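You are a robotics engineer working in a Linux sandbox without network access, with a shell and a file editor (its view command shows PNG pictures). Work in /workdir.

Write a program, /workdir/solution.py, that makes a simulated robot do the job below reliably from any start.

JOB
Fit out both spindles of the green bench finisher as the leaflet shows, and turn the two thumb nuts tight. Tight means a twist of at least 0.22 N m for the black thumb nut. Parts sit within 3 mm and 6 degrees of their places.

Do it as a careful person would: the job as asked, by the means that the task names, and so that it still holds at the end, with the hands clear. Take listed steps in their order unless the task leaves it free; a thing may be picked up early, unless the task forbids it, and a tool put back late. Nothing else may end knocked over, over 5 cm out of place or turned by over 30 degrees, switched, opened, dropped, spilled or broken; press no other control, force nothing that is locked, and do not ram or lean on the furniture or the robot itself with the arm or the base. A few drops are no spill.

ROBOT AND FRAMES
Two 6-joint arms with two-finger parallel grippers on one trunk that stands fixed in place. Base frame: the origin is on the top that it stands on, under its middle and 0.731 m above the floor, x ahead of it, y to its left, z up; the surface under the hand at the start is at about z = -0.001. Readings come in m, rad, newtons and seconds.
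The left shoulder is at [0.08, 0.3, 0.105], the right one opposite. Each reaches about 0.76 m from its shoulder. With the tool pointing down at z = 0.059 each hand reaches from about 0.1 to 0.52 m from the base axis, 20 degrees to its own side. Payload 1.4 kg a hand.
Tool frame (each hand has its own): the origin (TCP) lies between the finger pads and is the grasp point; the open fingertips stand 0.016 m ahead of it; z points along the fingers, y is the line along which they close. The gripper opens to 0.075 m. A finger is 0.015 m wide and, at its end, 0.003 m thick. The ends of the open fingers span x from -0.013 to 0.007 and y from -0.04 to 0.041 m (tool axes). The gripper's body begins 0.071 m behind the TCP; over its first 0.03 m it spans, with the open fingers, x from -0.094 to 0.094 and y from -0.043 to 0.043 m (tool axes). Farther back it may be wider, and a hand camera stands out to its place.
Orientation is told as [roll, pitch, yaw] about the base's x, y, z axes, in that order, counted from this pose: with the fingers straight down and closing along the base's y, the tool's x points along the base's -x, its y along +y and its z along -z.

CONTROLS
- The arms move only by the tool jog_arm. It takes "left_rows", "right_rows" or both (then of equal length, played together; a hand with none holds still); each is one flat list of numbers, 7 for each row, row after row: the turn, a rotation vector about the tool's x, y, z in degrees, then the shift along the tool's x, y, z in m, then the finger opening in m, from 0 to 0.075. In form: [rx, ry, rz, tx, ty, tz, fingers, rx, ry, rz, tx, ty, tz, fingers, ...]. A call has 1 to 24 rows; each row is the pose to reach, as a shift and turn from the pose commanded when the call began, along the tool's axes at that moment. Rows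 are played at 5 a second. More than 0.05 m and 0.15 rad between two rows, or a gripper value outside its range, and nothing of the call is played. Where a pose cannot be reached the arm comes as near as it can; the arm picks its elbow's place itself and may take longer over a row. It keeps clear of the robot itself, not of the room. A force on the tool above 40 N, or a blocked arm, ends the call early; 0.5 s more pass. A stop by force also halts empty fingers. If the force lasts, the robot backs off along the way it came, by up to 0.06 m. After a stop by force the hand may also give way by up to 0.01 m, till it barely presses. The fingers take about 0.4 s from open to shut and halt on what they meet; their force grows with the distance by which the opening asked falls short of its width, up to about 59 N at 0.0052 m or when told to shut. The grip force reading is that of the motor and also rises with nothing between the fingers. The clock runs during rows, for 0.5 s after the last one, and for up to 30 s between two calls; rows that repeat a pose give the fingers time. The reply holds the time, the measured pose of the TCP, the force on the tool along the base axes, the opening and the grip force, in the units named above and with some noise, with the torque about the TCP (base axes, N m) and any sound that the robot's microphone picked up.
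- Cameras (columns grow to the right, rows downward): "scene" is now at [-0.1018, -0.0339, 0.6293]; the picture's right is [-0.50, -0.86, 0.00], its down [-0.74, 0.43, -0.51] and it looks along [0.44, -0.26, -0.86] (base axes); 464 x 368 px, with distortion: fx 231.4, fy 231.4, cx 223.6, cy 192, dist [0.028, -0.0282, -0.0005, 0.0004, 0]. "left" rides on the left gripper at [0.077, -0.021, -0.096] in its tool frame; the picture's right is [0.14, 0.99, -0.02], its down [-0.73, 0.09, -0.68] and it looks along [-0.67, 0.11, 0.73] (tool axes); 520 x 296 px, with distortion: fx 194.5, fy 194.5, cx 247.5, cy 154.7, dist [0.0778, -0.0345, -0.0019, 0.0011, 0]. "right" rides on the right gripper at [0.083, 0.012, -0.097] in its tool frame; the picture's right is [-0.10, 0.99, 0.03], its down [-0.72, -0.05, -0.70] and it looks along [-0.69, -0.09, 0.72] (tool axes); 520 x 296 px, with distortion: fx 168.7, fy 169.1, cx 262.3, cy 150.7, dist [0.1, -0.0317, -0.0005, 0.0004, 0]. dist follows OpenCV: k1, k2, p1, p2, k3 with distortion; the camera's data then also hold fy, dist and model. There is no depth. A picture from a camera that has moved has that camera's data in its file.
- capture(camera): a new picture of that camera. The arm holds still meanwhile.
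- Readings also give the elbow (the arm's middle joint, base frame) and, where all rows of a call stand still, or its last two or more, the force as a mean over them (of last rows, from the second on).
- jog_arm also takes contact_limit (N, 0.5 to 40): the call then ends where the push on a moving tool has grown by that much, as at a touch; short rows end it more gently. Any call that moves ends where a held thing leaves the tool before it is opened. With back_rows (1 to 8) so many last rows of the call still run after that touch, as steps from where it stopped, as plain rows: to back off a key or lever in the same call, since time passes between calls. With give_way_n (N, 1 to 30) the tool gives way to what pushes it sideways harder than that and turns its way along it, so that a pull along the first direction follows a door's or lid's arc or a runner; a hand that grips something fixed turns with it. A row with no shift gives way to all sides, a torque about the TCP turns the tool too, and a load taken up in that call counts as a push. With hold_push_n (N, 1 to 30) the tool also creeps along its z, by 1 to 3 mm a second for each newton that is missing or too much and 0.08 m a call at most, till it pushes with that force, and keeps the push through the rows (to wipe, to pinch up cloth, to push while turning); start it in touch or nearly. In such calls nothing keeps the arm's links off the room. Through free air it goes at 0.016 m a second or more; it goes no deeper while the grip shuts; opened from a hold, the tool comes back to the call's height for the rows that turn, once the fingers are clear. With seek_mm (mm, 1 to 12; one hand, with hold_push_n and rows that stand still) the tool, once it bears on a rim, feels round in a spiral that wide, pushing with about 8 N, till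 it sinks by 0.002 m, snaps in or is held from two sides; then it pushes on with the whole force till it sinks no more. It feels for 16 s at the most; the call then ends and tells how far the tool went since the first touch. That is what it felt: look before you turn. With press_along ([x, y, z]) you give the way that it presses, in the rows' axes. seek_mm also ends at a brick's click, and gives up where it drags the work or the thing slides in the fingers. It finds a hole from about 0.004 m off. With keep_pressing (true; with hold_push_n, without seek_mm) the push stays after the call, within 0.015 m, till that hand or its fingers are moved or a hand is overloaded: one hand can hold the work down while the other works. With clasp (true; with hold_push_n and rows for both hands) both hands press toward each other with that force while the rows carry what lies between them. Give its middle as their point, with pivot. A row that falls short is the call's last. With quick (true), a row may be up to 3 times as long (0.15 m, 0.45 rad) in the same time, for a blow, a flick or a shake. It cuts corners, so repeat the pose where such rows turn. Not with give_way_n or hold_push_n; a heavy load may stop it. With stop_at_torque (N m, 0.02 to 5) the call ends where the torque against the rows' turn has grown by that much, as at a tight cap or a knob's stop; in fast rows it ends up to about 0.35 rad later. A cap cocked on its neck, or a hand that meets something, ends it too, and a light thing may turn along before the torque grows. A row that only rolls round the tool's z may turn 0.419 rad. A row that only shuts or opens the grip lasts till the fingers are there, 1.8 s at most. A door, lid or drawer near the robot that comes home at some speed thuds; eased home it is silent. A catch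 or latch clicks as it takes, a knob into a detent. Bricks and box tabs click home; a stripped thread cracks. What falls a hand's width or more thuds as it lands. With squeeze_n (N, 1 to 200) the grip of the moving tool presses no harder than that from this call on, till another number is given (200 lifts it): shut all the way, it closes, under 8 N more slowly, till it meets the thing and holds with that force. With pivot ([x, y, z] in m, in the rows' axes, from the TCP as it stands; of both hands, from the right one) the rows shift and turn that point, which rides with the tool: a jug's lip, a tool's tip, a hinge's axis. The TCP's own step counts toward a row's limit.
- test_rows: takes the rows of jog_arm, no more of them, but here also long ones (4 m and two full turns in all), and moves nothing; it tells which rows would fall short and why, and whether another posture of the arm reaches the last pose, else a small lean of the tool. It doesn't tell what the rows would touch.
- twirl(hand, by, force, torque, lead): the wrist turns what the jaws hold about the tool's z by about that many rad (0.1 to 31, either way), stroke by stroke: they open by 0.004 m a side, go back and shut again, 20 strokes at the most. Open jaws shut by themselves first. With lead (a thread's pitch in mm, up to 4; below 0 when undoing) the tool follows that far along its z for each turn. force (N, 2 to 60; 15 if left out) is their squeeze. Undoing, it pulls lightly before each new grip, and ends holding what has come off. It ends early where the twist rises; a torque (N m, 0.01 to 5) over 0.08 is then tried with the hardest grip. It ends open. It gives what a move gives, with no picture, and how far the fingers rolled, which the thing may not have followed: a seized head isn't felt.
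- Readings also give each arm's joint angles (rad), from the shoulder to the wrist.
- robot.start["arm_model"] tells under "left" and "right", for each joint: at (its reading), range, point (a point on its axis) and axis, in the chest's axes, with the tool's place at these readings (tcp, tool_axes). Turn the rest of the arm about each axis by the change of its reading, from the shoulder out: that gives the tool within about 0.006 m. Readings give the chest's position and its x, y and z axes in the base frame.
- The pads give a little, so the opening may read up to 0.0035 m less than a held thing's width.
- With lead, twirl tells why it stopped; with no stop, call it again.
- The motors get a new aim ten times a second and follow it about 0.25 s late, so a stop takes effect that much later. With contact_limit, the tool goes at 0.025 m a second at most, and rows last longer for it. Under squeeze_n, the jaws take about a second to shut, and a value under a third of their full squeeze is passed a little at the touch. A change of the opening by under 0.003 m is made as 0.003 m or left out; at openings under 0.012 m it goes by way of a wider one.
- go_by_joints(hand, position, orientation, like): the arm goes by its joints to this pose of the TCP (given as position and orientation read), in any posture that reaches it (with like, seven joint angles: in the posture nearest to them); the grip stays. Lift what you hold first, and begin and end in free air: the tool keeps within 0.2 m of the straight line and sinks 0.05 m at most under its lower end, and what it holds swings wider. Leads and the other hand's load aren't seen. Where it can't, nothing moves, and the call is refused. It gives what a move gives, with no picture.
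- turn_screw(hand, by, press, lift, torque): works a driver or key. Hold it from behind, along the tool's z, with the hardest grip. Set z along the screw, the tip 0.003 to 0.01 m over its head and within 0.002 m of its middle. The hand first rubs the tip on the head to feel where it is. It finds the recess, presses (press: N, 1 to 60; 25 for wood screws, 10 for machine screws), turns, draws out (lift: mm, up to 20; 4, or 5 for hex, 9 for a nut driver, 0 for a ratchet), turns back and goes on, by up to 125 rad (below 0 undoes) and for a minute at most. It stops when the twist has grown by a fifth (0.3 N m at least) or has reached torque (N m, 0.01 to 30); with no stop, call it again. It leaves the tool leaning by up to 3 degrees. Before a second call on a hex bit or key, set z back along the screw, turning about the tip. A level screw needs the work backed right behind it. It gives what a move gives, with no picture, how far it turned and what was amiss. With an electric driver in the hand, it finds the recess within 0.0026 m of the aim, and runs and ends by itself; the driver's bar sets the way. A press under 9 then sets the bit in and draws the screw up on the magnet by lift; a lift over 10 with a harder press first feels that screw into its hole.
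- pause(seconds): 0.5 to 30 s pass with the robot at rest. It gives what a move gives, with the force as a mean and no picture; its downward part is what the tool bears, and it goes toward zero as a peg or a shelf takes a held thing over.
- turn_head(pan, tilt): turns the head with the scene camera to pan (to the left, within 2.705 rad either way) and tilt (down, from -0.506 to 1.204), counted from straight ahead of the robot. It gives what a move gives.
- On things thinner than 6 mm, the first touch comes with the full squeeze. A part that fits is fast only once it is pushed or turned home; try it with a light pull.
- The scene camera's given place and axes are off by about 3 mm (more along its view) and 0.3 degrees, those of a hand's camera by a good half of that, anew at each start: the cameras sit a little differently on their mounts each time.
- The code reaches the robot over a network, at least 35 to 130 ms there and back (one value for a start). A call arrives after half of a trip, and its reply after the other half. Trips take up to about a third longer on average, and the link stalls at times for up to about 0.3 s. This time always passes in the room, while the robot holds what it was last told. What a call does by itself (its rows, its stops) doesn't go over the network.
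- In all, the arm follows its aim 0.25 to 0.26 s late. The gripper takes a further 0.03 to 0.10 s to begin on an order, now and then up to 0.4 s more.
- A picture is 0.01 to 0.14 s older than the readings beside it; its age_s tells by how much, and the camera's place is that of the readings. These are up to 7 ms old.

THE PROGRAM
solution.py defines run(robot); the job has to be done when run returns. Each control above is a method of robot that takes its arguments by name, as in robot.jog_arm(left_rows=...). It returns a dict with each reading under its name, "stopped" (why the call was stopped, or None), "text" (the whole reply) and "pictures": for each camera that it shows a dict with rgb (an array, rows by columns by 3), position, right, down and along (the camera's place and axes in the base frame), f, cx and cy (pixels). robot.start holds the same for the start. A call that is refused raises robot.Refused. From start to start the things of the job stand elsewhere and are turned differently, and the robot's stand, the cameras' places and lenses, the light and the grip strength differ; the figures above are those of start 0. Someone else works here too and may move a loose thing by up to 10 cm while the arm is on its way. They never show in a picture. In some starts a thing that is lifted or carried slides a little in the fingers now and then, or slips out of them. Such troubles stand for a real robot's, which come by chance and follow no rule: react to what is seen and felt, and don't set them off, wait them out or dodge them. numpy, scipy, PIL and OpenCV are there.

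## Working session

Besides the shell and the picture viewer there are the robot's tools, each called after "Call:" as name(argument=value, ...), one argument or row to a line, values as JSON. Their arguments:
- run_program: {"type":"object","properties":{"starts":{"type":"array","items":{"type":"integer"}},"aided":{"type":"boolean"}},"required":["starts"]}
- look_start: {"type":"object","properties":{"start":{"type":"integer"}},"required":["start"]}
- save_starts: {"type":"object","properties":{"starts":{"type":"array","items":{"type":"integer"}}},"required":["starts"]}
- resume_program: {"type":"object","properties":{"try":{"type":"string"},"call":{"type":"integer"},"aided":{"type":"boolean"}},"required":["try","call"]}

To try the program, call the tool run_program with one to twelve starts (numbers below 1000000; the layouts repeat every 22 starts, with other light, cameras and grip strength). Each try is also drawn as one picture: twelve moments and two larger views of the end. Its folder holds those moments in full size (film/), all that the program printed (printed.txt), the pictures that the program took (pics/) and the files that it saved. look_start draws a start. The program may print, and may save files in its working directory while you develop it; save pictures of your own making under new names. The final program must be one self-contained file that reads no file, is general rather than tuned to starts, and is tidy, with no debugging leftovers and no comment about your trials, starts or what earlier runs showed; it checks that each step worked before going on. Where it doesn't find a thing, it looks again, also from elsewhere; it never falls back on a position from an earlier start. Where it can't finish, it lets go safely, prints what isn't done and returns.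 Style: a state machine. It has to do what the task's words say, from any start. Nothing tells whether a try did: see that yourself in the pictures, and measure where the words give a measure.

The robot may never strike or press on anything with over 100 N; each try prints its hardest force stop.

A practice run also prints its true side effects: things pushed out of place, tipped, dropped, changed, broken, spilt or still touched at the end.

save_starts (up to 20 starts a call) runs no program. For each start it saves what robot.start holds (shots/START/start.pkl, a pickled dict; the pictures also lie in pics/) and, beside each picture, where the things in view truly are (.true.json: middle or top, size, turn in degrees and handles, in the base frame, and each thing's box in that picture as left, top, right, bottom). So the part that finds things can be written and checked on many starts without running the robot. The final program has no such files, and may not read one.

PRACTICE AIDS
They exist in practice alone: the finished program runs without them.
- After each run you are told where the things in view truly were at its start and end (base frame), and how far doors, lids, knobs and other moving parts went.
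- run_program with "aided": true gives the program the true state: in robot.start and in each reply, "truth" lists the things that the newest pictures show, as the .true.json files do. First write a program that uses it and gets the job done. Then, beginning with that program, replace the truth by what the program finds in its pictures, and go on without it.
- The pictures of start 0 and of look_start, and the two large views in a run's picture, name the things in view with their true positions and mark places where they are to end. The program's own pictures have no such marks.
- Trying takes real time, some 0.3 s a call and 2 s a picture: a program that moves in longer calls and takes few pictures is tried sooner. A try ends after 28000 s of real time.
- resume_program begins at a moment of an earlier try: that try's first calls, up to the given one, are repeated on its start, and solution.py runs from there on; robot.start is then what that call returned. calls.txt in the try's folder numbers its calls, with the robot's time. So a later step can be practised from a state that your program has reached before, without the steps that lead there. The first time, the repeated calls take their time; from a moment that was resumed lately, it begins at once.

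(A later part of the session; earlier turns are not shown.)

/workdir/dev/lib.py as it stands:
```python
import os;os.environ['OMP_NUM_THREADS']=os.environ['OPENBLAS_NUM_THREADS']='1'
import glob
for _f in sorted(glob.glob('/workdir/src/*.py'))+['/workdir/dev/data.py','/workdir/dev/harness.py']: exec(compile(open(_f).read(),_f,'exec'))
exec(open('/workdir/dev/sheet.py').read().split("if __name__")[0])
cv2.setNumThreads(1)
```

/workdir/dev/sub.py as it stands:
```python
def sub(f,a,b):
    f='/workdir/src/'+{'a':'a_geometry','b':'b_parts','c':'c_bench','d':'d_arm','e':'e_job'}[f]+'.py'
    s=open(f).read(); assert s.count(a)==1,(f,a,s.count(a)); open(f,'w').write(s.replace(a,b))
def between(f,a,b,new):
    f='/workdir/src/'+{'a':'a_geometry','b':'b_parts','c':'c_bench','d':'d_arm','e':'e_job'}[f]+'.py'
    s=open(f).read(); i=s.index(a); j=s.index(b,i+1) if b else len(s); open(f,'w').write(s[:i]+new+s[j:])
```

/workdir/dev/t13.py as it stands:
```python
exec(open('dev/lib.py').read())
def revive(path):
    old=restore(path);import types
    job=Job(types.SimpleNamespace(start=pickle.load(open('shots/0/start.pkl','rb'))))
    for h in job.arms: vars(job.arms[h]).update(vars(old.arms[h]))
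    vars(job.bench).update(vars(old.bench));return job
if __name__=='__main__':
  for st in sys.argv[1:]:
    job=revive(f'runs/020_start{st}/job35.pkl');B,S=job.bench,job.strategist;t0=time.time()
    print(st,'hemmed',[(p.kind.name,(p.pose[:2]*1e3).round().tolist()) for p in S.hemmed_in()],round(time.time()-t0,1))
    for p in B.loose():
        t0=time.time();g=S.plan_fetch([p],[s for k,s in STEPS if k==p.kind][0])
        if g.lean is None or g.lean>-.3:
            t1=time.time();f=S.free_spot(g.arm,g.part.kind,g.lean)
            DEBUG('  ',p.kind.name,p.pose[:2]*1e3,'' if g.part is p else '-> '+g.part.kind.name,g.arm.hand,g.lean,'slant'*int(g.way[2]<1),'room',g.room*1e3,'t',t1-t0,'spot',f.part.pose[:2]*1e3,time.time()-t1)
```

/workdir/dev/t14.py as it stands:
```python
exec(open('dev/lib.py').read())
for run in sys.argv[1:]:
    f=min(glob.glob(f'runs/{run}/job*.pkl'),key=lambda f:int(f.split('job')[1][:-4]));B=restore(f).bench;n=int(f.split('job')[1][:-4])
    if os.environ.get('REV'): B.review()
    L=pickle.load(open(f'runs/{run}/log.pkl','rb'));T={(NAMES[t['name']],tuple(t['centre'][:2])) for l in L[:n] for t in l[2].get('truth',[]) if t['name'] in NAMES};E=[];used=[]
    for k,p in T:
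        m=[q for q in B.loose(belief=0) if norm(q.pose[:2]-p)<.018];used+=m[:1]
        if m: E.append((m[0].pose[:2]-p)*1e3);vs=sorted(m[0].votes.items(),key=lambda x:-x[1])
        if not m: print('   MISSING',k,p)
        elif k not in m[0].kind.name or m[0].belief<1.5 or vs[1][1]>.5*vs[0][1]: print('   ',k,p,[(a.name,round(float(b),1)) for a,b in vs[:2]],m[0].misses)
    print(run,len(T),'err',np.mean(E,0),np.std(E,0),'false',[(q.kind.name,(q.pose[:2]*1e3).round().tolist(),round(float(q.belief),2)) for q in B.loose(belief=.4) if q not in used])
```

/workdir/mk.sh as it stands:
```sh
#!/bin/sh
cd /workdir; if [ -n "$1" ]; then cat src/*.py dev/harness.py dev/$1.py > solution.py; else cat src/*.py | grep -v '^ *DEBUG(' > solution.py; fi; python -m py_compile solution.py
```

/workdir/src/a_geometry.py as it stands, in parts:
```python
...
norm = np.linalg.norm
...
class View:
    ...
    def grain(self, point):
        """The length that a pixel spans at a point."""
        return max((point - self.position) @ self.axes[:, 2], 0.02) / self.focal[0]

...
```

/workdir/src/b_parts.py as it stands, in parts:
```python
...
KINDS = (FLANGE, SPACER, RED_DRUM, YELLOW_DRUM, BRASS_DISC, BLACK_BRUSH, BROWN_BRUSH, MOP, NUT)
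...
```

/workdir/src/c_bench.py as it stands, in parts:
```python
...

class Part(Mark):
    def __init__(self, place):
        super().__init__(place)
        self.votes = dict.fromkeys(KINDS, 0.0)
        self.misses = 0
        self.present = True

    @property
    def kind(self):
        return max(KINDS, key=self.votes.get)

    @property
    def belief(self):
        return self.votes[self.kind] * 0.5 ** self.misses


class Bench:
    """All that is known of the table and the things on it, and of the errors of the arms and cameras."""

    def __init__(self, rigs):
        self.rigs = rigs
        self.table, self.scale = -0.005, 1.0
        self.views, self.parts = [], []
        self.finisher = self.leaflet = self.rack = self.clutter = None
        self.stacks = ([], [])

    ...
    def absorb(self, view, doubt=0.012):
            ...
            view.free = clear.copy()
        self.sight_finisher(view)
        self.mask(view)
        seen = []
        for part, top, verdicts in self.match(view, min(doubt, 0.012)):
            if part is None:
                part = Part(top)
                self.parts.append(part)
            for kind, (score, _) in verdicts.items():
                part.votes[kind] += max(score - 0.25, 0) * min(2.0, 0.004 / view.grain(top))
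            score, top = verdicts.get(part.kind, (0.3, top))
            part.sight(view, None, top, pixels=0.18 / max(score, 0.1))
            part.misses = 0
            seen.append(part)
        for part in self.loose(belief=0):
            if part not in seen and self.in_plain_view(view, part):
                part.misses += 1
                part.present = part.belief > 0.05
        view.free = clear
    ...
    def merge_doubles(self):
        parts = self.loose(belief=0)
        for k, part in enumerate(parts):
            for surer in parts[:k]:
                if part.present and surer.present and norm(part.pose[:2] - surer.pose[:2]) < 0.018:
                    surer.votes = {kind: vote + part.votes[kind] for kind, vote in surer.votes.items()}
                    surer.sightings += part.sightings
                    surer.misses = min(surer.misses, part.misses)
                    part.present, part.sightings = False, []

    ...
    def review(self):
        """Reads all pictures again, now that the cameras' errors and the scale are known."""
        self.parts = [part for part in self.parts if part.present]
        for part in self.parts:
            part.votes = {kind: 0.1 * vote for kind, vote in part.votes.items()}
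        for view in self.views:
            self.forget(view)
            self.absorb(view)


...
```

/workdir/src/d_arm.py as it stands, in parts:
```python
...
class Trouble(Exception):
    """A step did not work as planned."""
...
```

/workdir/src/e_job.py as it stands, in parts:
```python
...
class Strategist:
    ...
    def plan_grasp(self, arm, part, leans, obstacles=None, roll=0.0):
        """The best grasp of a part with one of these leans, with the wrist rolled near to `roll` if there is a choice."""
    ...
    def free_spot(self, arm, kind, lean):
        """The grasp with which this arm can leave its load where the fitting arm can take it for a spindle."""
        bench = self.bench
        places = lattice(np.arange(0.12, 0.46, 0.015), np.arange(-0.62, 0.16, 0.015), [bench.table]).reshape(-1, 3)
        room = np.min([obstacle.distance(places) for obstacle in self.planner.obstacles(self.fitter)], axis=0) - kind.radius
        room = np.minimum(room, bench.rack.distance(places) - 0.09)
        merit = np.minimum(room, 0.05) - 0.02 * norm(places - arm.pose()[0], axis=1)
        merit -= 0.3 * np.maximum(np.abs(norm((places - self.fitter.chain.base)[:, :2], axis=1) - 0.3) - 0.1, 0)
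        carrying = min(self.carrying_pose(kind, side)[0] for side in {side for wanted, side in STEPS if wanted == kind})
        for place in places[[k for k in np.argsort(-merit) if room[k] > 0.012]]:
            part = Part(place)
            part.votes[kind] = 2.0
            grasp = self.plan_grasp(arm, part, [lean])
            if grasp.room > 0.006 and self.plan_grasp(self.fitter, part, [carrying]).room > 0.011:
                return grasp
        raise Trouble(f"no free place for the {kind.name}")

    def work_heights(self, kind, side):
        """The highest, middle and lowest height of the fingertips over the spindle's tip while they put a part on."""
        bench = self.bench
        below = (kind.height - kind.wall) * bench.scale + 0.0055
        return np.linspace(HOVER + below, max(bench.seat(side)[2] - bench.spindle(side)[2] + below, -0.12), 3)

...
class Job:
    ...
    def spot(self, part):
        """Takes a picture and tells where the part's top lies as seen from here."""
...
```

```bash
cd /workdir && cat > /tmp/ed.py <<'EOF'
exec(open('/workdir/dev/sub.py').read())
between('c','class Part(Mark)','class Bench','''class Part(Mark):
    def __init__(self, place):
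        super().__init__(place)
        self.ballots, self.votes = [], dict.fromkeys(KINDS, 0.0)
        self.misses = 0
        self.present = True

    def vote(self, ballots):
        """Counts ballots (kind, place, weight). Those from different sides agree only on a kind of the right height."""
        self.ballots += ballots
        for kind in KINDS:
            own = np.array([[*place[:2], weight] for voted, place, weight in self.ballots if voted == kind]).reshape(-1, 3)
            agreement = 1 / (1 + (norm(own[:, None, :2] - own[:, :2], axis=2) / 0.005) ** 2)
            self.votes[kind] = np.max(agreement @ own[:, 2], initial=0.0)

    @property
    def kind(self):
        return max(KINDS, key=self.votes.get)

    @property
    def belief(self):
        return self.votes[self.kind] * 0.5 ** self.misses


''')
sub('c','''            for kind, (score, _) in verdicts.items():
                part.votes[kind] += max(score - 0.25, 0) * min(2.0, 0.004 / view.grain(top))
''','''            sharpness = min(2.0, 0.004 / view.grain(top))
            part.vote([(kind, place, max(score - 0.25, 0) * sharpness) for kind, (score, place) in verdicts.items()])
''')
sub('c','''                    surer.votes = {kind: vote + part.votes[kind] for kind, vote in surer.votes.items()}
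''','''                    surer.vote(part.ballots)
''')
sub('c','''            part.votes = {kind: 0.1 * vote for kind, vote in part.votes.items()}
''','''            earlier, part.ballots = part.ballots, []
            part.vote([(kind, place, 0.1 * weight) for kind, place, weight in earlier])
''')
between('e','''        for place in places[[k for k in''','''    def work_heights''','''        spots = []
        for place in places[np.argsort(-merit + (room < 0.012))[:60:3]]:
            part = Part(place)
            part.vote([(kind, place, 2.0)])
            grasp = self.plan_grasp(arm, part, [lean])
            spots.append((min(grasp.room, self.plan_grasp(self.fitter, part, [carrying]).room - 0.004), grasp))
            if spots[-1][0] > 0.006:
                break
        grasp = max(spots, key=lambda spot: spot[0])[1]
        if grasp.room < -0.005:
            raise Trouble(f"there is no free place for the {kind.name}")
        return grasp

''')
EOF
python /tmp/ed.py; python - <<'EOF'
s=open('/workdir/dev/t14.py').read()
s=s.replace("    if os.environ.get('REV'): B.review()","    for p in B.parts: vars(p).setdefault('ballots',[(k,p.pose,v) for k,v in p.votes.items()])\n    if os.environ.get('REV'): B.review()")
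open('/workdir/dev/t14.py','w').write(s)
EOF
(REV=1 python dev/t14.py 020_start{3,4,9,10} > /tmp/a.txt &  REV=1 python dev/t14.py 020_start{14,17,18,21}; wait; cat /tmp/a.txt); (python dev/t13.py 17 18 > /tmp/a.txt & python dev/t13.py 21 14; wait; cat /tmp/a.txt)
```

```text
020_start14 15 err [ 0.7 -0.2] [1.1 1.3] false []
020_start17 15 err [-2.4 -2.9] [0.9 1. ] false []
020_start18 15 err [-4.6 -0.3] [0.7 0.7] false []
020_start21 15 err [ 0.4 -1.3] [0.5 0.7] false []
    flange (0.511, -0.613) [('flange', 3.3), ('thumb nut', 2.5)] 0
020_start3 15 err [-4.3  2.2] [0.5 0.9] false []
020_start4 15 err [ 3.6 -2.1] [0.5 1. ] false []
020_start9 15 err [ 2.3 -3.2] [0.8 0.9] false []
020_start10 15 err [-1.5  1.5] [0.5 0.5] false []
21 hemmed [] 3.6
   flange [524.4 -30.5]  right 0.35 slant room 20.83 t 0.67 spot [ 195. -455.] 0.43
   brown brush [ 436.1 -554.8]  right 0.5 slant room 30.0 t 0.98 spot [ 165. -110.] 0.32
   thumb nut [469.4 -70.3]  right 0.15  room 21.55 t 0.99 spot [ 210. -485.] 0.38
   flange [ 300.4 -610.3]  right 0.5 slant room 14.62 t 1.25 spot [ 195. -455.] 0.41
   thumb nut [ 610.1 -578.1] -> brown brush right 0.5 slant room 30.0 t 1.77 spot [ 165. -110.] 0.3
   spacer [ 512.6 -330.4]  right 0.2  room 3.96 t 2.13 spot [ 210. -470.] 0.37
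14 hemmed [] 3.3
   flange [ 291.3 -469.6]  right 0.4 slant room 20.75 t 1.39 spot [120.  55.] 0.67
   spacer [ 397.4 -565.9]  right -0.25  room 10.35 t 1.08 spot [ 255. -320.] 0.39
   flange [ 312.  -554.4]  right -0.1  room 20.67 t 1.22 spot [120.  55.] 0.63
   red drum [530.4  20.5]  left 0.45 slant room 8.25 t 1.08 spot [120. 100.] 0.94
   brass disc [  42.9 -439.1]  right -0.0  room 19.01 t 1.01 spot [ 120. -110.] 2.03
   thumb nut [ 582.3 -517.1]  right 0.45 slant room -3.88 t 1.11 spot [ 120. -485.] 0.36
17 hemmed [] 4.6
   thumb nut [ 558. -635.]  right 0.8 slant room 3.66 t 0.96 spot [ 255. -380.] 6.07
   spacer [589.7 -58.1]  left 0.8 slant room 5.34 t 0.84 spot [165.  -5.] 4.27
   flange [ 463.2 -352.5]  right 0.15  room 9.63 t 1.31 spot [ 240. -455.] 0.35
   spacer [ 465.3 -234.8]  right 0.3  room 13.47 t 1.13 spot [ 240. -455.] 0.34
18 hemmed [('flange', [464.0, -300.0])] 3.4
   yellow drum [520.6 -57. ]  right -0.2  room 12.42 t 0.77 spot [ 180. -125.] 0.34
   flange [ 463.9 -300.1]  right 0.2  room 12.32 t 1.21 spot [ 390. -170.] 0.29
   flange [ 437.1 -637.8]  right 0.5 slant room 20.17 t 0.77 spot [ 390. -170.] 0.3
   spacer [ 554.6 -691. ]  right 0.7 slant room 0.74 t 0.87 spot [ 390. -170.] 0.65
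```

```bash
cd /workdir && ./mk.sh full
```

```text
(no output)
```

Call:
run_program(
  starts=[0,12,3,21],
  aided=true,
)

```text
start 0: the program ran to its end; ended at 2574 s after 1688 calls; force stops 1, the hardest at 42 N; side effects: the hand isn't clear of fn nut0; picture: runs/021_start0/film.png
truly, at the start (base frame, m): steel flange middle [0.498, -0.37, 0.004], turned 95.0 degrees; red sanding drum middle [0.245, -0.323, 0.015], turned 104.0 degrees; blue spacer middle [0.192, -0.134, 0.007], turned -72.0 degrees; yellow sanding drum middle [0.089, -0.099, 0.013], turned -36.0 degrees; blue spacer middle [0.146, 0.035, 0.007], turned 27.0 degrees; brass burnishing disc middle [0.363, -0.06, 0.007], turned 92.0 degrees; steel flange middle [0.452, 0.06, 0.004], turned -140.0 degrees; steel flange middle [0.32, 0.051, 0.004], turned 81.0 degrees; black round brush middle [0.293, -0.204, 0.017], turned -32.0 degrees; white felt mop middle [0.508, -0.001, 0.009], turned -24.0 degrees; blue spacer middle [0.508, -0.546, 0.007], turned 109.0 degrees; brown round brush middle [0.263, -0.504, 0.017], turned -115.0 degrees; steel flange middle [0.483, -0.429, 0.004], turned 96.0 degrees; black thumb nut middle [0.226, -0.015, 0.008], turned -64.0 degrees; black thumb nut middle [0.393, -0.458, 0.008], turned 162.0 degrees; pink buckle strap middle [0.438, 0.248, 0.032], turned 4.0 degrees
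truly, at the end (base frame, m): steel flange middle [0.391, -0.198, 0.06], turned -167.0 degrees; red sanding drum middle [0.287, -0.288, 0.015], turned 110.0 degrees; blue spacer middle [0.326, -0.269, 0.011], turned 29.0 degrees; yellow sanding drum middle [0.361, -0.238, 0.068], turned 123.0 degrees; brass burnishing disc middle [0.069, -0.083, 0.02], turned 164.0 degrees; steel flange middle [0.402, -0.337, 0.173], turned 155.0 degrees; black round brush middle [0.402, -0.337, 0.083], turned -58.0 degrees; white felt mop middle [0.401, -0.337, 0.11], turned 152.0 degrees; blue spacer middle [0.321, -0.173, 0.011], turned -95.0 degrees; brown round brush middle [0.402, -0.337, 0.151], turned -71.0 degrees; steel flange middle [0.392, -0.197, 0.07], turned 91.0 degrees; black thumb nut middle [0.402, -0.337, 0.187], turned -99.0 degrees; black thumb nut middle [0.391, -0.198, 0.186], turned -106.0 degrees; finisher leaflet middle [0.625, -0.25, 0.133], turned -86.0 degrees; right black outsole middle [0.262, 0.334, 0.019], turned 1.0 degrees; right cork midsole middle [0.279, 0.228, 0.006], turned 4.0 degrees
left; 0; 1; !233 pick: the right arm was stopped in row 4 (right hand): the force on the tool passed its limit at; !811 run_nut_down: the right arm was stopped in row 17 (right hand): the held thing left the tool; the comman; !818 run_nut_down: the right arm was stopped in row 13 (right hand): the held thing left the tool; the comman; !1224 thread: the thumb nut does not go onto its spindle; !1659 run_nut_down: the right arm was stopped in row 12 (right hand): the held thing left the tool; the comman; !1666 run_nut_down: the right arm was stopped in row 13 (right hand): the held thing left the tool; the comman; !1674 run_nut_down: the right arm was stopped in row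 13 (right hand): the held thing left the tool; the comman; !1681 run_nut_down: the right arm was stopped in row 14 (right hand): the held thing left the tool; the comman; !1688 run_nut_down: the right arm was stopped in row 13 (right hand): the held thing left the tool; the comman;    ~~~~~~~~~~~~^^^^^^^^^^^^^^^^^^^^^^^^^^^^^^^^^^^^^^^^^^
  File "solution.py", line 917, in command
    raise Trouble(f"the {self.hand} arm was {stopped}")
<run_path>.Trouble: the right arm was stopped in row 13 (right hand): the held thing left the tool; the commanded pose is now the measured one

start 12: the program ran to its end; ended at 1345 s after 646 calls; force stops 0; side effects: the hand isn't clear of fn flange10; picture: runs/021_start12/film.png
truly, at the start (base frame, m): steel flange middle [0.557, 0.162, -0.002], turned 156.0 degrees; red sanding drum middle [0.196, -0.332, 0.01], turned -97.0 degrees; blue spacer middle [0.451, -0.198, 0.001], turned 143.0 degrees; yellow sanding drum middle [0.217, -0.063, 0.008], turned 85.0 degrees; blue spacer middle [0.231, 0.069, 0.001], turned -157.0 degrees; brass burnishing disc middle [0.431, 0.165, 0.002], turned -34.0 degrees; steel flange middle [0.587, 0.086, -0.002], turned 129.0 degrees; steel flange middle [0.414, -0.341, -0.002], turned -101.0 degrees; black round brush middle [0.491, -0.482, 0.012], turned 169.0 degrees; white felt mop middle [0.393, 0.012, 0.004], turned -161.0 degrees; blue spacer middle [0.265, -0.337, 0.001], turned 58.0 degrees; brown round brush middle [0.254, -0.194, 0.012], turned -133.0 degrees; steel flange middle [0.096, -0.137, -0.002], turned -78.0 degrees; black thumb nut middle [0.297, 0.174, 0.003], turned -57.0 degrees; black thumb nut middle [0.28, -0.448, 0.003], turned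 -1.0 degrees; pink buckle strap middle [0.499, 0.325, 0.025], turned -6.0 degrees
truly, at the end (base frame, m): red sanding drum middle [0.376, -0.101, 0.08], turned 132.0 degrees; blue spacer middle [0.375, -0.101, 0.148], turned -112.0 degrees; yellow sanding drum middle [0.375, -0.101, 0.126], turned -109.0 degrees; brass burnishing disc middle [0.375, -0.1, 0.164], turned 79.0 degrees; steel flange middle [0.36, -0.248, 0.178], turned 43.0 degrees; steel flange middle [0.375, -0.101, 0.177], turned -114.0 degrees; black round brush middle [0.36, -0.247, 0.082], turned -70.0 degrees; white felt mop middle [0.36, -0.248, 0.11], turned -157.0 degrees; brown round brush middle [0.361, -0.247, 0.154], turned -143.0 degrees; black thumb nut middle [0.297, 0.174, 0.003], turned -57.0 degrees; black thumb nut middle [0.375, -0.101, 0.191], turned -166.0 degrees; finisher leaflet middle [0.603, -0.2, 0.121], turned -97.0 degrees; right cork midsole middle [0.339, 0.334, 0.0], turned -6.0 degrees; right black outsole middle [0.349, 0.431, 0.011], turned -6.0 degrees; right cream footbed middle [0.329, 0.236, -0.002], turned -6.0 degrees; pink buckle strap middle [0.499, 0.325, 0.025], turned -6.0 degrees
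left; 1; 0; !368 pick: the brass disc is not where it was; !593 run_nut_down: the right arm was stopped in row 19 (right hand): the held thing left the tool; the comman; !604 run_nut_down: the right arm was stopped in row 15 (right hand): the held thing left the tool; the comman; !611 run_nut_down: the right arm was stopped in row 15 (right hand): the held thing left the tool; the comman; !618 run_nut_down: the right arm was stopped in row 19 (right hand): the held thing left the tool; the comman; !625 run_nut_down: the right arm was stopped in row 15 (right hand): the held thing left the tool; the comman; !632 run_nut_down: the right arm was stopped in row 11 (right hand): the held thing left the tool; the comman; !639 run_nut_down: the right arm was stopped in row 16 (right hand): the held thing left the tool; the comman; !646 run_nut_down: the right arm was stopped in row 10 (right hand): the held thing left the tool; the comman;    ~~~~~~~~~~~~^^^^^^^^^^^^^^^^^^^^^^^^^^^^^^^^^^^^^^^^^^
  File "solution.py", line 917, in command
    raise Trouble(f"the {self.hand} arm was {stopped}")
<run_path>.Trouble: the right arm was stopped in row 10 (right hand): the held thing left the tool; the commanded pose is now the measured one

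start 3: the program ran to its end; ended at 392 s after 222 calls; force stops 0; side effects: none; picture: runs/021_start3/film.png
truly, at the start (base frame, m): steel flange middle [0.542, -0.074, -0.002], turned 123.0 degrees; red sanding drum middle [0.296, -0.157, 0.01], turned -130.0 degrees; blue spacer middle [0.174, -0.243, 0.001], turned -34.0 degrees; yellow sanding drum middle [0.32, -0.27, 0.008], turned 36.0 degrees; blue spacer middle [0.403, 0.002, 0.001], turned -178.0 degrees; brass burnishing disc middle [0.381, -0.091, 0.001], turned -158.0 degrees; steel flange middle [0.486, -0.187, -0.002], turned 46.0 degrees; steel flange middle [0.251, -0.211, -0.002], turned -163.0 degrees; black round brush middle [0.292, -0.435, 0.012], turned 50.0 degrees; white felt mop middle [0.279, -0.605, 0.004], turned -50.0 degrees; blue spacer middle [0.518, -0.5, 0.001], turned -63.0 degrees; brown round brush middle [0.379, -0.596, 0.012], turned -104.0 degrees; steel flange middle [0.511, -0.613, -0.002], turned -77.0 degrees; black thumb nut middle [0.181, -0.095, 0.003], turned 74.0 degrees; black thumb nut middle [0.142, -0.428, 0.003], turned -58.0 degrees; pink heel cup middle [0.432, 0.249, 0.018], turned 5.0 degrees
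truly, at the end (base frame, m): steel flange middle [0.542, -0.074, -0.002], turned 123.0 degrees; red sanding drum middle [0.296, -0.157, 0.01], turned -130.0 degrees; blue spacer middle [0.174, -0.243, 0.001], turned -34.0 degrees; yellow sanding drum middle [0.32, -0.27, 0.008], turned 36.0 degrees; blue spacer middle [0.403, 0.002, 0.001], turned -178.0 degrees; brass burnishing disc middle [0.381, -0.091, 0.001], turned -158.0 degrees; steel flange middle [0.401, -0.272, 0.059], turned 175.0 degrees; white felt mop middle [0.279, -0.605, 0.004], turned -50.0 degrees; brown round brush middle [0.379, -0.596, 0.012], turned -104.0 degrees; steel flange middle [0.511, -0.613, -0.002], turned -77.0 degrees; black thumb nut middle [0.181, -0.095, 0.003], turned 74.0 degrees; black thumb nut middle [0.142, -0.428, 0.003], turned -58.0 degrees; right cream footbed middle [0.294, 0.049, -0.002], turned 5.0 degrees; right black outsole middle [0.24, 0.24, 0.01], turned 19.0 degrees; pink flower strap middle [0.452, 0.079, 0.018], turned 5.0 degrees; right cork midsole middle [0.285, 0.147, 0.0], turned 5.0 degrees
left; 12; None; !126 pick: the red drum is not where it was; !138 pick: the red drum is not where it was; !150 pick: the red drum is not where it was; !162 pick: the red drum is not where it was; !174 pick: the red drum is not where it was; !186 pick: the red drum is not where it was; !198 pick: the red drum is not where it was; !210 pick: the red drum is not where it was; !222 pick: the red drum is not where it was; tion.py", line 1735, in drive
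    try: state=state()
               ~~~~~^^
  File "solution.py", line 1426, in pick
    top = self.spot(part)
  File "solution.py", line 1388, in spot
    raise Trouble(f"the {part.kind.name} is not where it was")
<run_path>.Trouble: the red drum is not where it was

start 21: the program ran to its end; ended at 1017 s after 553 calls; force stops 0; side effects: none; picture: runs/021_start21/film.png
truly, at the start (base frame, m): steel flange middle [0.525, -0.029, 0.003], turned 66.0 degrees; red sanding drum middle [0.167, -0.32, 0.015], turned 171.0 degrees; blue spacer middle [0.294, -0.195, 0.006], turned 127.0 degrees; yellow sanding drum middle [0.221, -0.209, 0.013], turned 91.0 degrees; brass burnishing disc middle [0.298, -0.261, 0.007], turned -142.0 degrees; steel flange middle [0.323, -0.093, 0.003], turned 106.0 degrees; steel flange middle [0.233, -0.372, 0.003], turned 102.0 degrees; black round brush middle [0.308, -0.432, 0.017], turned 10.0 degrees; white felt mop middle [0.328, -0.524, 0.009], turned -94.0 degrees; blue spacer middle [0.138, -0.548, 0.006], turned 145.0 degrees; brown round brush middle [0.436, -0.555, 0.017], turned -125.0 degrees; steel flange middle [0.299, -0.609, 0.003], turned -88.0 degrees; black thumb nut middle [0.47, -0.069, 0.008], turned -154.0 degrees; black thumb nut middle [0.61, -0.578, 0.008], turned 98.0 degrees; pink heel cup middle [0.458, 0.283, 0.022], turned 5.0 degrees; pink buckle strap middle [0.47, 0.205, 0.027], turned 5.0 degrees
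truly, at the end (base frame, m): steel flange middle [0.525, -0.029, 0.003], turned 66.0 degrees; red sanding drum middle [0.424, -0.232, 0.088], turned -22.0 degrees; yellow sanding drum middle [0.425, -0.232, 0.136], turned 103.0 degrees; brass burnishing disc middle [0.298, -0.261, 0.007], turned -142.0 degrees; black round brush middle [0.437, -0.386, 0.09], turned 31.0 degrees; white felt mop middle [0.437, -0.387, 0.12], turned -60.0 degrees; blue spacer middle [0.138, -0.548, 0.006], turned 145.0 degrees; brown round brush middle [0.437, -0.386, 0.167], turned -99.0 degrees; steel flange middle [0.299, -0.609, 0.003], turned -88.0 degrees; black thumb nut middle [0.47, -0.069, 0.008], turned -154.0 degrees; black thumb nut middle [0.61, -0.578, 0.008], turned 98.0 degrees; right black outsole middle [0.241, 0.301, 0.016], turned 10.0 degrees; right cork midsole middle [0.323, 0.184, 0.004], turned 3.0 degrees; pink heel cup middle [0.458, 0.283, 0.022], turned 5.0 degrees; pink buckle strap middle [0.47, 0.205, 0.027], turned 5.0 degrees; left black outsole middle [0.273, 0.651, 0.016], turned 5.0 degrees
left; 6; None; !235 slide_down: the mop jams on its spindle; !283 pick: the spacer is not where it was; !457 pick: the spacer is not where it was; !473 pick: the spacer is not where it was; !489 pick: the spacer is not where it was; !505 pick: the spacer is not where it was; !521 pick: the spacer is not where it was; !537 pick: the spacer is not where it was; !553 pick: the spacer is not where it was; lution.py", line 1735, in drive
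    try: state=state()
               ~~~~~^^
  File "solution.py", line 1426, in pick
    top = self.spot(part)
  File "solution.py", line 1388, in spot
    raise Trouble(f"the {part.kind.name} is not where it was")
<run_path>.Trouble: the spacer is not where it was
```

```bash
cd /workdir; head -c 9000 runs/021_start0/out.txt | cut -c1-170
```

```text
@ 36 plan flange [ 497.2 -369.6] right 0.35 11.78
  spot 0.75 [-0.4  0.2 -0. ]
  grip 35.6 37.09 [-0.5 -1.   0.9]
@ 53 plan flange [270. -95.] right -0.38 14.63
  spot 0.8 [-0.3 -0.3 -0. ]
  grip 35.9 37.01 [ 1.5 -0.1  1.9]
  load 0.56 [-1.8  0.   9.5] [-3.  -0.6 11.1]
   try [0. 0. 0.] [ 0.1 -0.5  0. ] [  2.1  -0.  -10.4] 11.54 ([393, -197, 191], 4, 149.0)
   on
@ 88 plan flange [317.3  52.4] right -0.38 13.75
  spot 0.77 [-0.3  0.8  0. ]
  grip 35.9 37.06 [ 0.4 -0.6  1.4]
  load 0.59 [-0.1 -0.   9.6] [-0.7 -1.3 11.6]
   try [0. 0. 0.] [-1.7  0.2  0. ] [  1.1  -1.  -10.2] 12.55 ([403, -337, 191], 4, 14.0)
   on
@ 119 plan black brush [ 290.1 -202.8] right -0.44 14.16
  spot 0.96 [0.1 0.  0. ]
  grip 33.3 35.11 [2.8 0.1 2.5]
  load 0.69 [-1.2 -0.   7.3] [ 2.6 -0.9  9.1]
   try [-1.4 -0.4  0. ] [-1.3 -0.1  0. ] [ 0.4  4.  -0.2] 39.07 ([400, -334, 212], 3, -56.0)
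   try [-1.6 -1.4 -0.2] [-1.7 -1.8  0. ] [-0.5  1.1 -0.5] 39.28 ([399, -337, 212], 2, -56.0)
   try [-2.6 -0.2 -0.3] [-3.6 -0.1  0. ] [ 2.3  0.6 -7.2] 15.92 ([403, -338, 205], 3, -56.0)
   stuck 46.76 38.38 ([401, -337, 174], 4, -58.0)
   stuck 68.62 59.68 ([402, -337, 153], 2, -59.0)
   on
@ 165 plan red drum [ 243.1 -322.9] right -0.38 21.52
  spot 0.84 [ 0.4 -0.2  0. ]
  grip 48.9 50.71 [-4.3 -2.  15.8]
  load 0.69 [ 3.3 -0.   3. ] [ 4.1 -0.5  3.3]
   try [-0.4  0.   0. ] [-3.1 -2.3  0. ] [-19.1 -10.2  68. ] 218.59 ([367, -213, 276], 29, 116.0)
   try [-0.4  0.  68. ] [-36.9 -24.5   0. ] [-58.5 -36.3  89.1] 205.33 ([328, -237, 297], 26, 114.0)
   try [-0.4  0.  78.6] [-37.3 -32.1   0. ] [-97.5 -69.3 142.8] 419.39 ([285, -271, 350], 35, 114.0)
   try [-0.4  0.  89.1] [-43.8 -34.1   0. ] [-45.8 -44.5  48.7] 111.6 ([342, -243, 257], 16, 111.0)
   on
@ 231 plan mop [506.3   0.9] right 0.5 15.32
TROUBLE 233 Trouble in pick: the right arm was stopped in row 4 (right hand): the force on the tool passed its limit at 42 N (the readings are from after the stop); the c
@ 234 plan mop [506.3   0.9] right 0.5 15.32
  spot 0.87 [ 0.3  0.9 -0. ]
  grip 46.3 52.66 [-0.2  2.4  1.5]
@ 252 plan mop [270. -95.] right -0.38 20.23
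  spot 0.96 [-0.3  0.2 -0. ]
  grip 45.2 52.66 [-0.1 -1.8  1.5]
  load 0.54 [ 1.4 -0.  -0.2] [-1.1 -1.6  7.4]
   try [-2.4  0.2  0. ] [-2.8  0.2  0. ] [ 0.2 -1.  -6.7] 21.41 ([403, -337, 202], 4, 150.0)
   stuck 49.72 30.88 ([402, -336, 179], 2, 150.0)
   stuck 62.73 47.13 ([402, -337, 164], 0, 152.0)
   stuck 93.62 80.27 ([402, -336, 133], 0, 152.0)
   on
@ 284 plan spacer [ 189.4 -132.7] right -0.38 20.72
  spot 0.83 [ 0.  0. -0.]
  grip 22.1 24.39 [-0.4 -1.6  1.5]
  load 0.67 [-0.1  0.   4.5] [-4.2 -1.5  7.1]
   try [-19.4 -13.7   0. ] [-19.6 -14.2   0. ] [-18.8 -13.8  -9.7] 18.26 ([373, -211, 195], 4, 35.0)
   on
@ 311 plan spacer [144.1  36.8] right -0.38 11.57
  spot 0.87 [-0.  0.  0.]
  grip 22.6 24.39 [0.9 6.4 0.5]
  load 0.67 [-2.8 -0.   2.2] [ 2.3 -1.1  4.3]
   try [-2.3  0.9  0. ] [-2.4  1.4  0. ] [ 2.6  0.9 -8.9] 13.38 ([403, -337, 192], 3, -56.0)
   on
@ 343 plan yellow drum [ 86.6 -97.5] right -0.38 21.52
  spot 0.92 [-0.2 -0.8 -0. ]
  grip 38.2 40.97 [-2.1 -0.6  0.7]
  load 0.73 [ 4.1 -0.  -8.3] [ 2.2 -1.2 -9.1]
   try [-19.7 -13.8   0. ] [-19.6 -14.7   0. ] [-19.3 -14.5  -1. ] 43.66 ([371, -211, 207], 3, 92.0)
   try [-19.7 -13.2  -1. ] [-19.7 -12.5   0. ] [-19.8 -13.3  -1.9] 48.01 ([370, -209, 206], 2, 92.0)
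   try [-20.7 -13.8  -1.4] [-20.5 -14.    0. ] [-21.2 -14.4  -1.7] 46.52 ([369, -211, 206], 3, 92.0)
   try [-18.5 -13.6  -1.7] [-18.8 -13.2   0. ] [-19.1 -13.6  -1.1] 50.21 ([371, -211, 207], 2, 92.0)
   try [-18.1 -14.6  -1.4] [-18.3 -15.1   0. ] [-18.3 -14.9  -0.5] 45.95 ([372, -212, 207], 3, 92.0)
  load 0.76 [ 2.2 -1.2 -9.1] [ 0.8 -1.1 -7.5]
   try [-21.3 -13.   -1.1] [-19.7 -12.2   0. ] [-19.7 -12.2  -3.3] 38.68 ([371, -209, 207], 2, 94.0)
   try [-21.5 -13.2  -1.7] [-21.9 -13.2   0. ] [-22.8 -13.9  -4. ] 41.57 ([368, -211, 206], 2, 94.0)
   try [-20.9 -15.4  -1.7] [-20.9 -15.6   0. ] [-21.6 -18.3  -9.1] 20.21 ([369, -215, 200], 4, 94.0)
   on
@ 420 plan brown brush [ 260.1 -503.4] right -0.44 30.0
  spot 0.92 [0.7 0.6 0. ]
  grip 33.5 35.11 [1.9 0.2 1.1]
  load 0.7 [-1.3  0.   5.7] [ 0.6 -0.3  8.8]
   try [-2.6 -0.6  0. ] [-2.1 -1.5  0. ] [ 2.2 -1.6 -9.7] 10.33 ([403, -338, 203], 3, -71.0)
   on
@ 449 plan spacer [ 505.4 -545.9] right 0.5 19.18
  spot 0.84 [ 0.6  0.  -0. ]
  grip 22.4 24.38 [1.3 1.4 0.5]
@ 468 plan spacer [ 315. -485.] right -0.38 21.52
  spot 0.84 [0. 0. 0.]
  grip 22.9 24.38 [ 6.  -5.2  1.5]
  load 0.65 [-2.8 -0.   3. ] [ 1.3 -1.1  4.7]
   try [-19.6 -15.6   0. ] [-18.7 -14.1   0. ] [-16.3 -12.6  -9.4] 15.63 ([373, -209, 192], 3, 104.0)
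   on
@ 502 plan brass disc [361.1 -58.7] right -0.38 21.52
  spot 0.9 [-0.3 -0.4 -0. ]
  grip 40.6 41.93 [ 1.2 -0.9  1.9]
  load 0.76 [0.1 0.  3.9] [-0.2 -0.8  3.8]
   try [-19.6 -14.2   0. ] [-19.7 -13.8   0. ] [-19.9 -14.3  -3. ] 37.81 ([371, -212, 200], 2, 122.0)
   try [-19.2 -15.   -3. ] [-20.3 -15.1   0. ] [-20.5 -16.3  -3.2] 46.91 ([370, -213, 200], 2, 122.0)
   try [-18.6 -14.6  -3.1] [-19.3 -14.1   0. ] [-19.  -15.4  -2.9] 43.47 ([371, -212, 200], 2, 122.0)
   try [-18.4 -15.2  -3. ] [-18.7 -15.5   0. ] [-18.7 -15.9  -2.9] 46.16 ([372, -212, 201], 2, 122.0)
   try [-21.  -13.4  -2.9] [-22.2 -12.3   0. ] [-21.9 -13.1  -4.3] 43.93 ([368, -209, 199], 2, 122.0)
  load 0.72 [-0.2 -0.8  3.8] [ 0.2 -0.6  3.9]
   try [-21.  -13.6  -3. ] [-21.1 -13.4   0. ] [-22.2 -14.3  -4.3] 41.53 ([368, -211, 199], 3, 122.0)
   try [-18.  -13.4  -3.2] [-20.1 -13.6   0. ] [-19.8 -14.8  -3.6] 45.08 ([370, -210, 199], 2, 122.0)
   try [-18.  -13.4  -3.6] [-19.4 -14.    0. ] [-19.9 -14.3  -3.4] 49.55 ([370, -211, 199], 2, 122.0)
   try [-17.8 -13.6  -3.6] [-19.5 -14.1   0. ] [-19.6 -14.3  -3.7] 41.83 ([370, -211, 199], 2, 122.0)
   try [-17.8 -13.4  -3.7] [-19.1 -14.1   0. ] [-19.7 -14.6  -3.8] 49.68 ([370, -211, 199], 2, 122.0)
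  load 0.73 [ 0.2 -0.6  3.9] [-0.6 -0.3  3.6]
   try [-18.4 -12.6  -3.7] [-20.  -13.4   0. ] [-20.8 -13.9  -3.6] 51.64 ([370, -210, 199], 2, 122.0)
   try [-17.8 -13.2  -3.6] [-18.7 -14.1   0. ] [-14.6 -15.4  -1.4] 46.22 ([377, -212, 202], 2, 122.0)
   try [-18.4 -12.4  -3.6] [-18.5 -12.6   0. ] [-18.  -12.4  -2. ] 44.45 ([374, -210, 202], 1, 122.0)
   try [-21.6 -15.   -3.6] [-22.8 -15.    0. ] [-21.9 -16.2  -3.5] 43.09 ([369, -213, 200], 2, 122.0)
   try [-20.2 -16.4  -3.5] [-20.  -16.9   0. ] [-22.2 -20.9 -11. ] 19.64 ([370, -218, 191], 6, 126.0)
   on
@ 630 plan flange [ 480.7 -428.5] right -0.38 18.26
  spot 0.92 [ 0.3  0.2 -0. ]
  grip 35.6 37.11 [0.7 0.6 1.3]
  load 0.65 [-1.3 -0.   9. ] [-0.3 -1.4  9.4]
   try [0. 0. 0.] [-3.4  0.2  0. ] [-4.   1.  -1.3] 33.01 ([387, -197, 199], 2, 92.0)
   try [ 0.   0.  -1.3] [-0.5 -0.5  0. ] [  2.    0.2 -12.4] 15.17 ([393, -198, 187], 3, 91.0)
   on
@ 667 plan flange [450.4  62.4] right -0.38 8.82
  spot 0.83 [-0.9  1.4 -0. ]
  grip 35.4 37.09 [0.3 0.4 2.6]
  load 0.6 [-1.5 -0.  10.4] [-2.3 -1.3 10.1]
   try [-2.4  0.   0. ] [-2.7  0.1  0. ] [-1.7 -0.7 -2. ] 43.76 ([399, -338, 200], 1, 157.0)
   try [-1.4 -0.2 -2. ] [-2.7 -0.3  0. ] [ 1.3  0.  -9.9] 18.1 ([403, -337, 191], 3, 157.0)
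   on
@ 706 plan thumb nut [ 390.9 -457.7] right -0.38 21.52
  spot 0.72 [ 0.4  1.  -0. ]
  grip 31.2 33.19 [0.2 1.4 0.2]
  load 0.61 [1.8 0.  0.7] [ 0.2 -1.7  4.3]
   try [ 3.8 -2.1  0. ] [ 3.4 -2.3  0. ] [ 4.9 -3.3 -3.4] 27.43 ([397, -200, 202], 3, -157.0)
   try [-0.4 -0.5 -3.7] [-0.6 -0.9  0. ] [ -0.7   0.3 -10.1] 19.29 ([392, -198, 196], 7, -157.0)
   on
@ 737    stroke 13.0 32.2 ([391, -198, 194], 0, 80.0)
   stroke 11.0 32.2 ([391, -198, 194], 0, -42.0)
   stroke 11.0 32.2 ([391, -198, 193], 0, -164.0)
   stroke 12.0 32.2 ([391, -198, 193], 0, 73.0)
   stroke 9.0 32.0 ([391, -198, 192], 0, -50.0)
   stroke 12.0 32.0 ([391, -198, 192], 0, -173.0)
   stroke 10.0 31.5 ([391, -198, 191], 0, 64.0)
   stroke 10.0 31.5 ([391, -198, 191], 0, -58.0)
   stroke 13.0 31.5 ([391, -198, 190], 0, 180.0)
   stroke 9.0 31.5 ([391, -198, 190], 0, 59.0)
   stroke 14.0 31.7 ([391, -198, 189], 0, -63.0)
   stroke 10.0 31.7 ([391, -198, 189], 0, 174.0)
   stroke 12.0 31.7 ([391, -198, 188], 0, 53.0)
   stroke 9.0 32.0 ([391, -198, 188], 0, -69.0)
   stroke 12.0 32.0 ([391, -198, 187], 0, 169.0)
   stroke 11.0 32.0 ([391, -198, 187], 0, 47.0)
   stroke 9.0 32.0 ([391, -198, 186], 0, -76.0)
TROUBLE 811 Trouble in run_nut_down: the right arm was stopped in row 17 (right hand): the held thing left the tool; the commanded pose is now the measured one
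@ 814 TROUBLE 818 Trouble in run_nut_down: the right arm was stopped in row 13 (right hand): the held thing left the tool; the commanded pose is now the measured one
@ 821    stroke 40.0 32.0 ([391, -198, 186], 0, -107.0)
   tighten 35.0 9.67 ([391, -198, 186], 0, -107.0)
   tighten 73.0 9.67 ([391, -198, 186], 0, -107.0)
   tighten 79.0 9.67 ([391, -198, 186], 0, -107.0)
@ 837 plan thumb nut [223.4 -13.3] right -0.38 21.52
  spot 0.91 [ 0.4  0.3 -0. ]
  grip 31.7 33.19 [1.  1.6 1. ]
  load 
```

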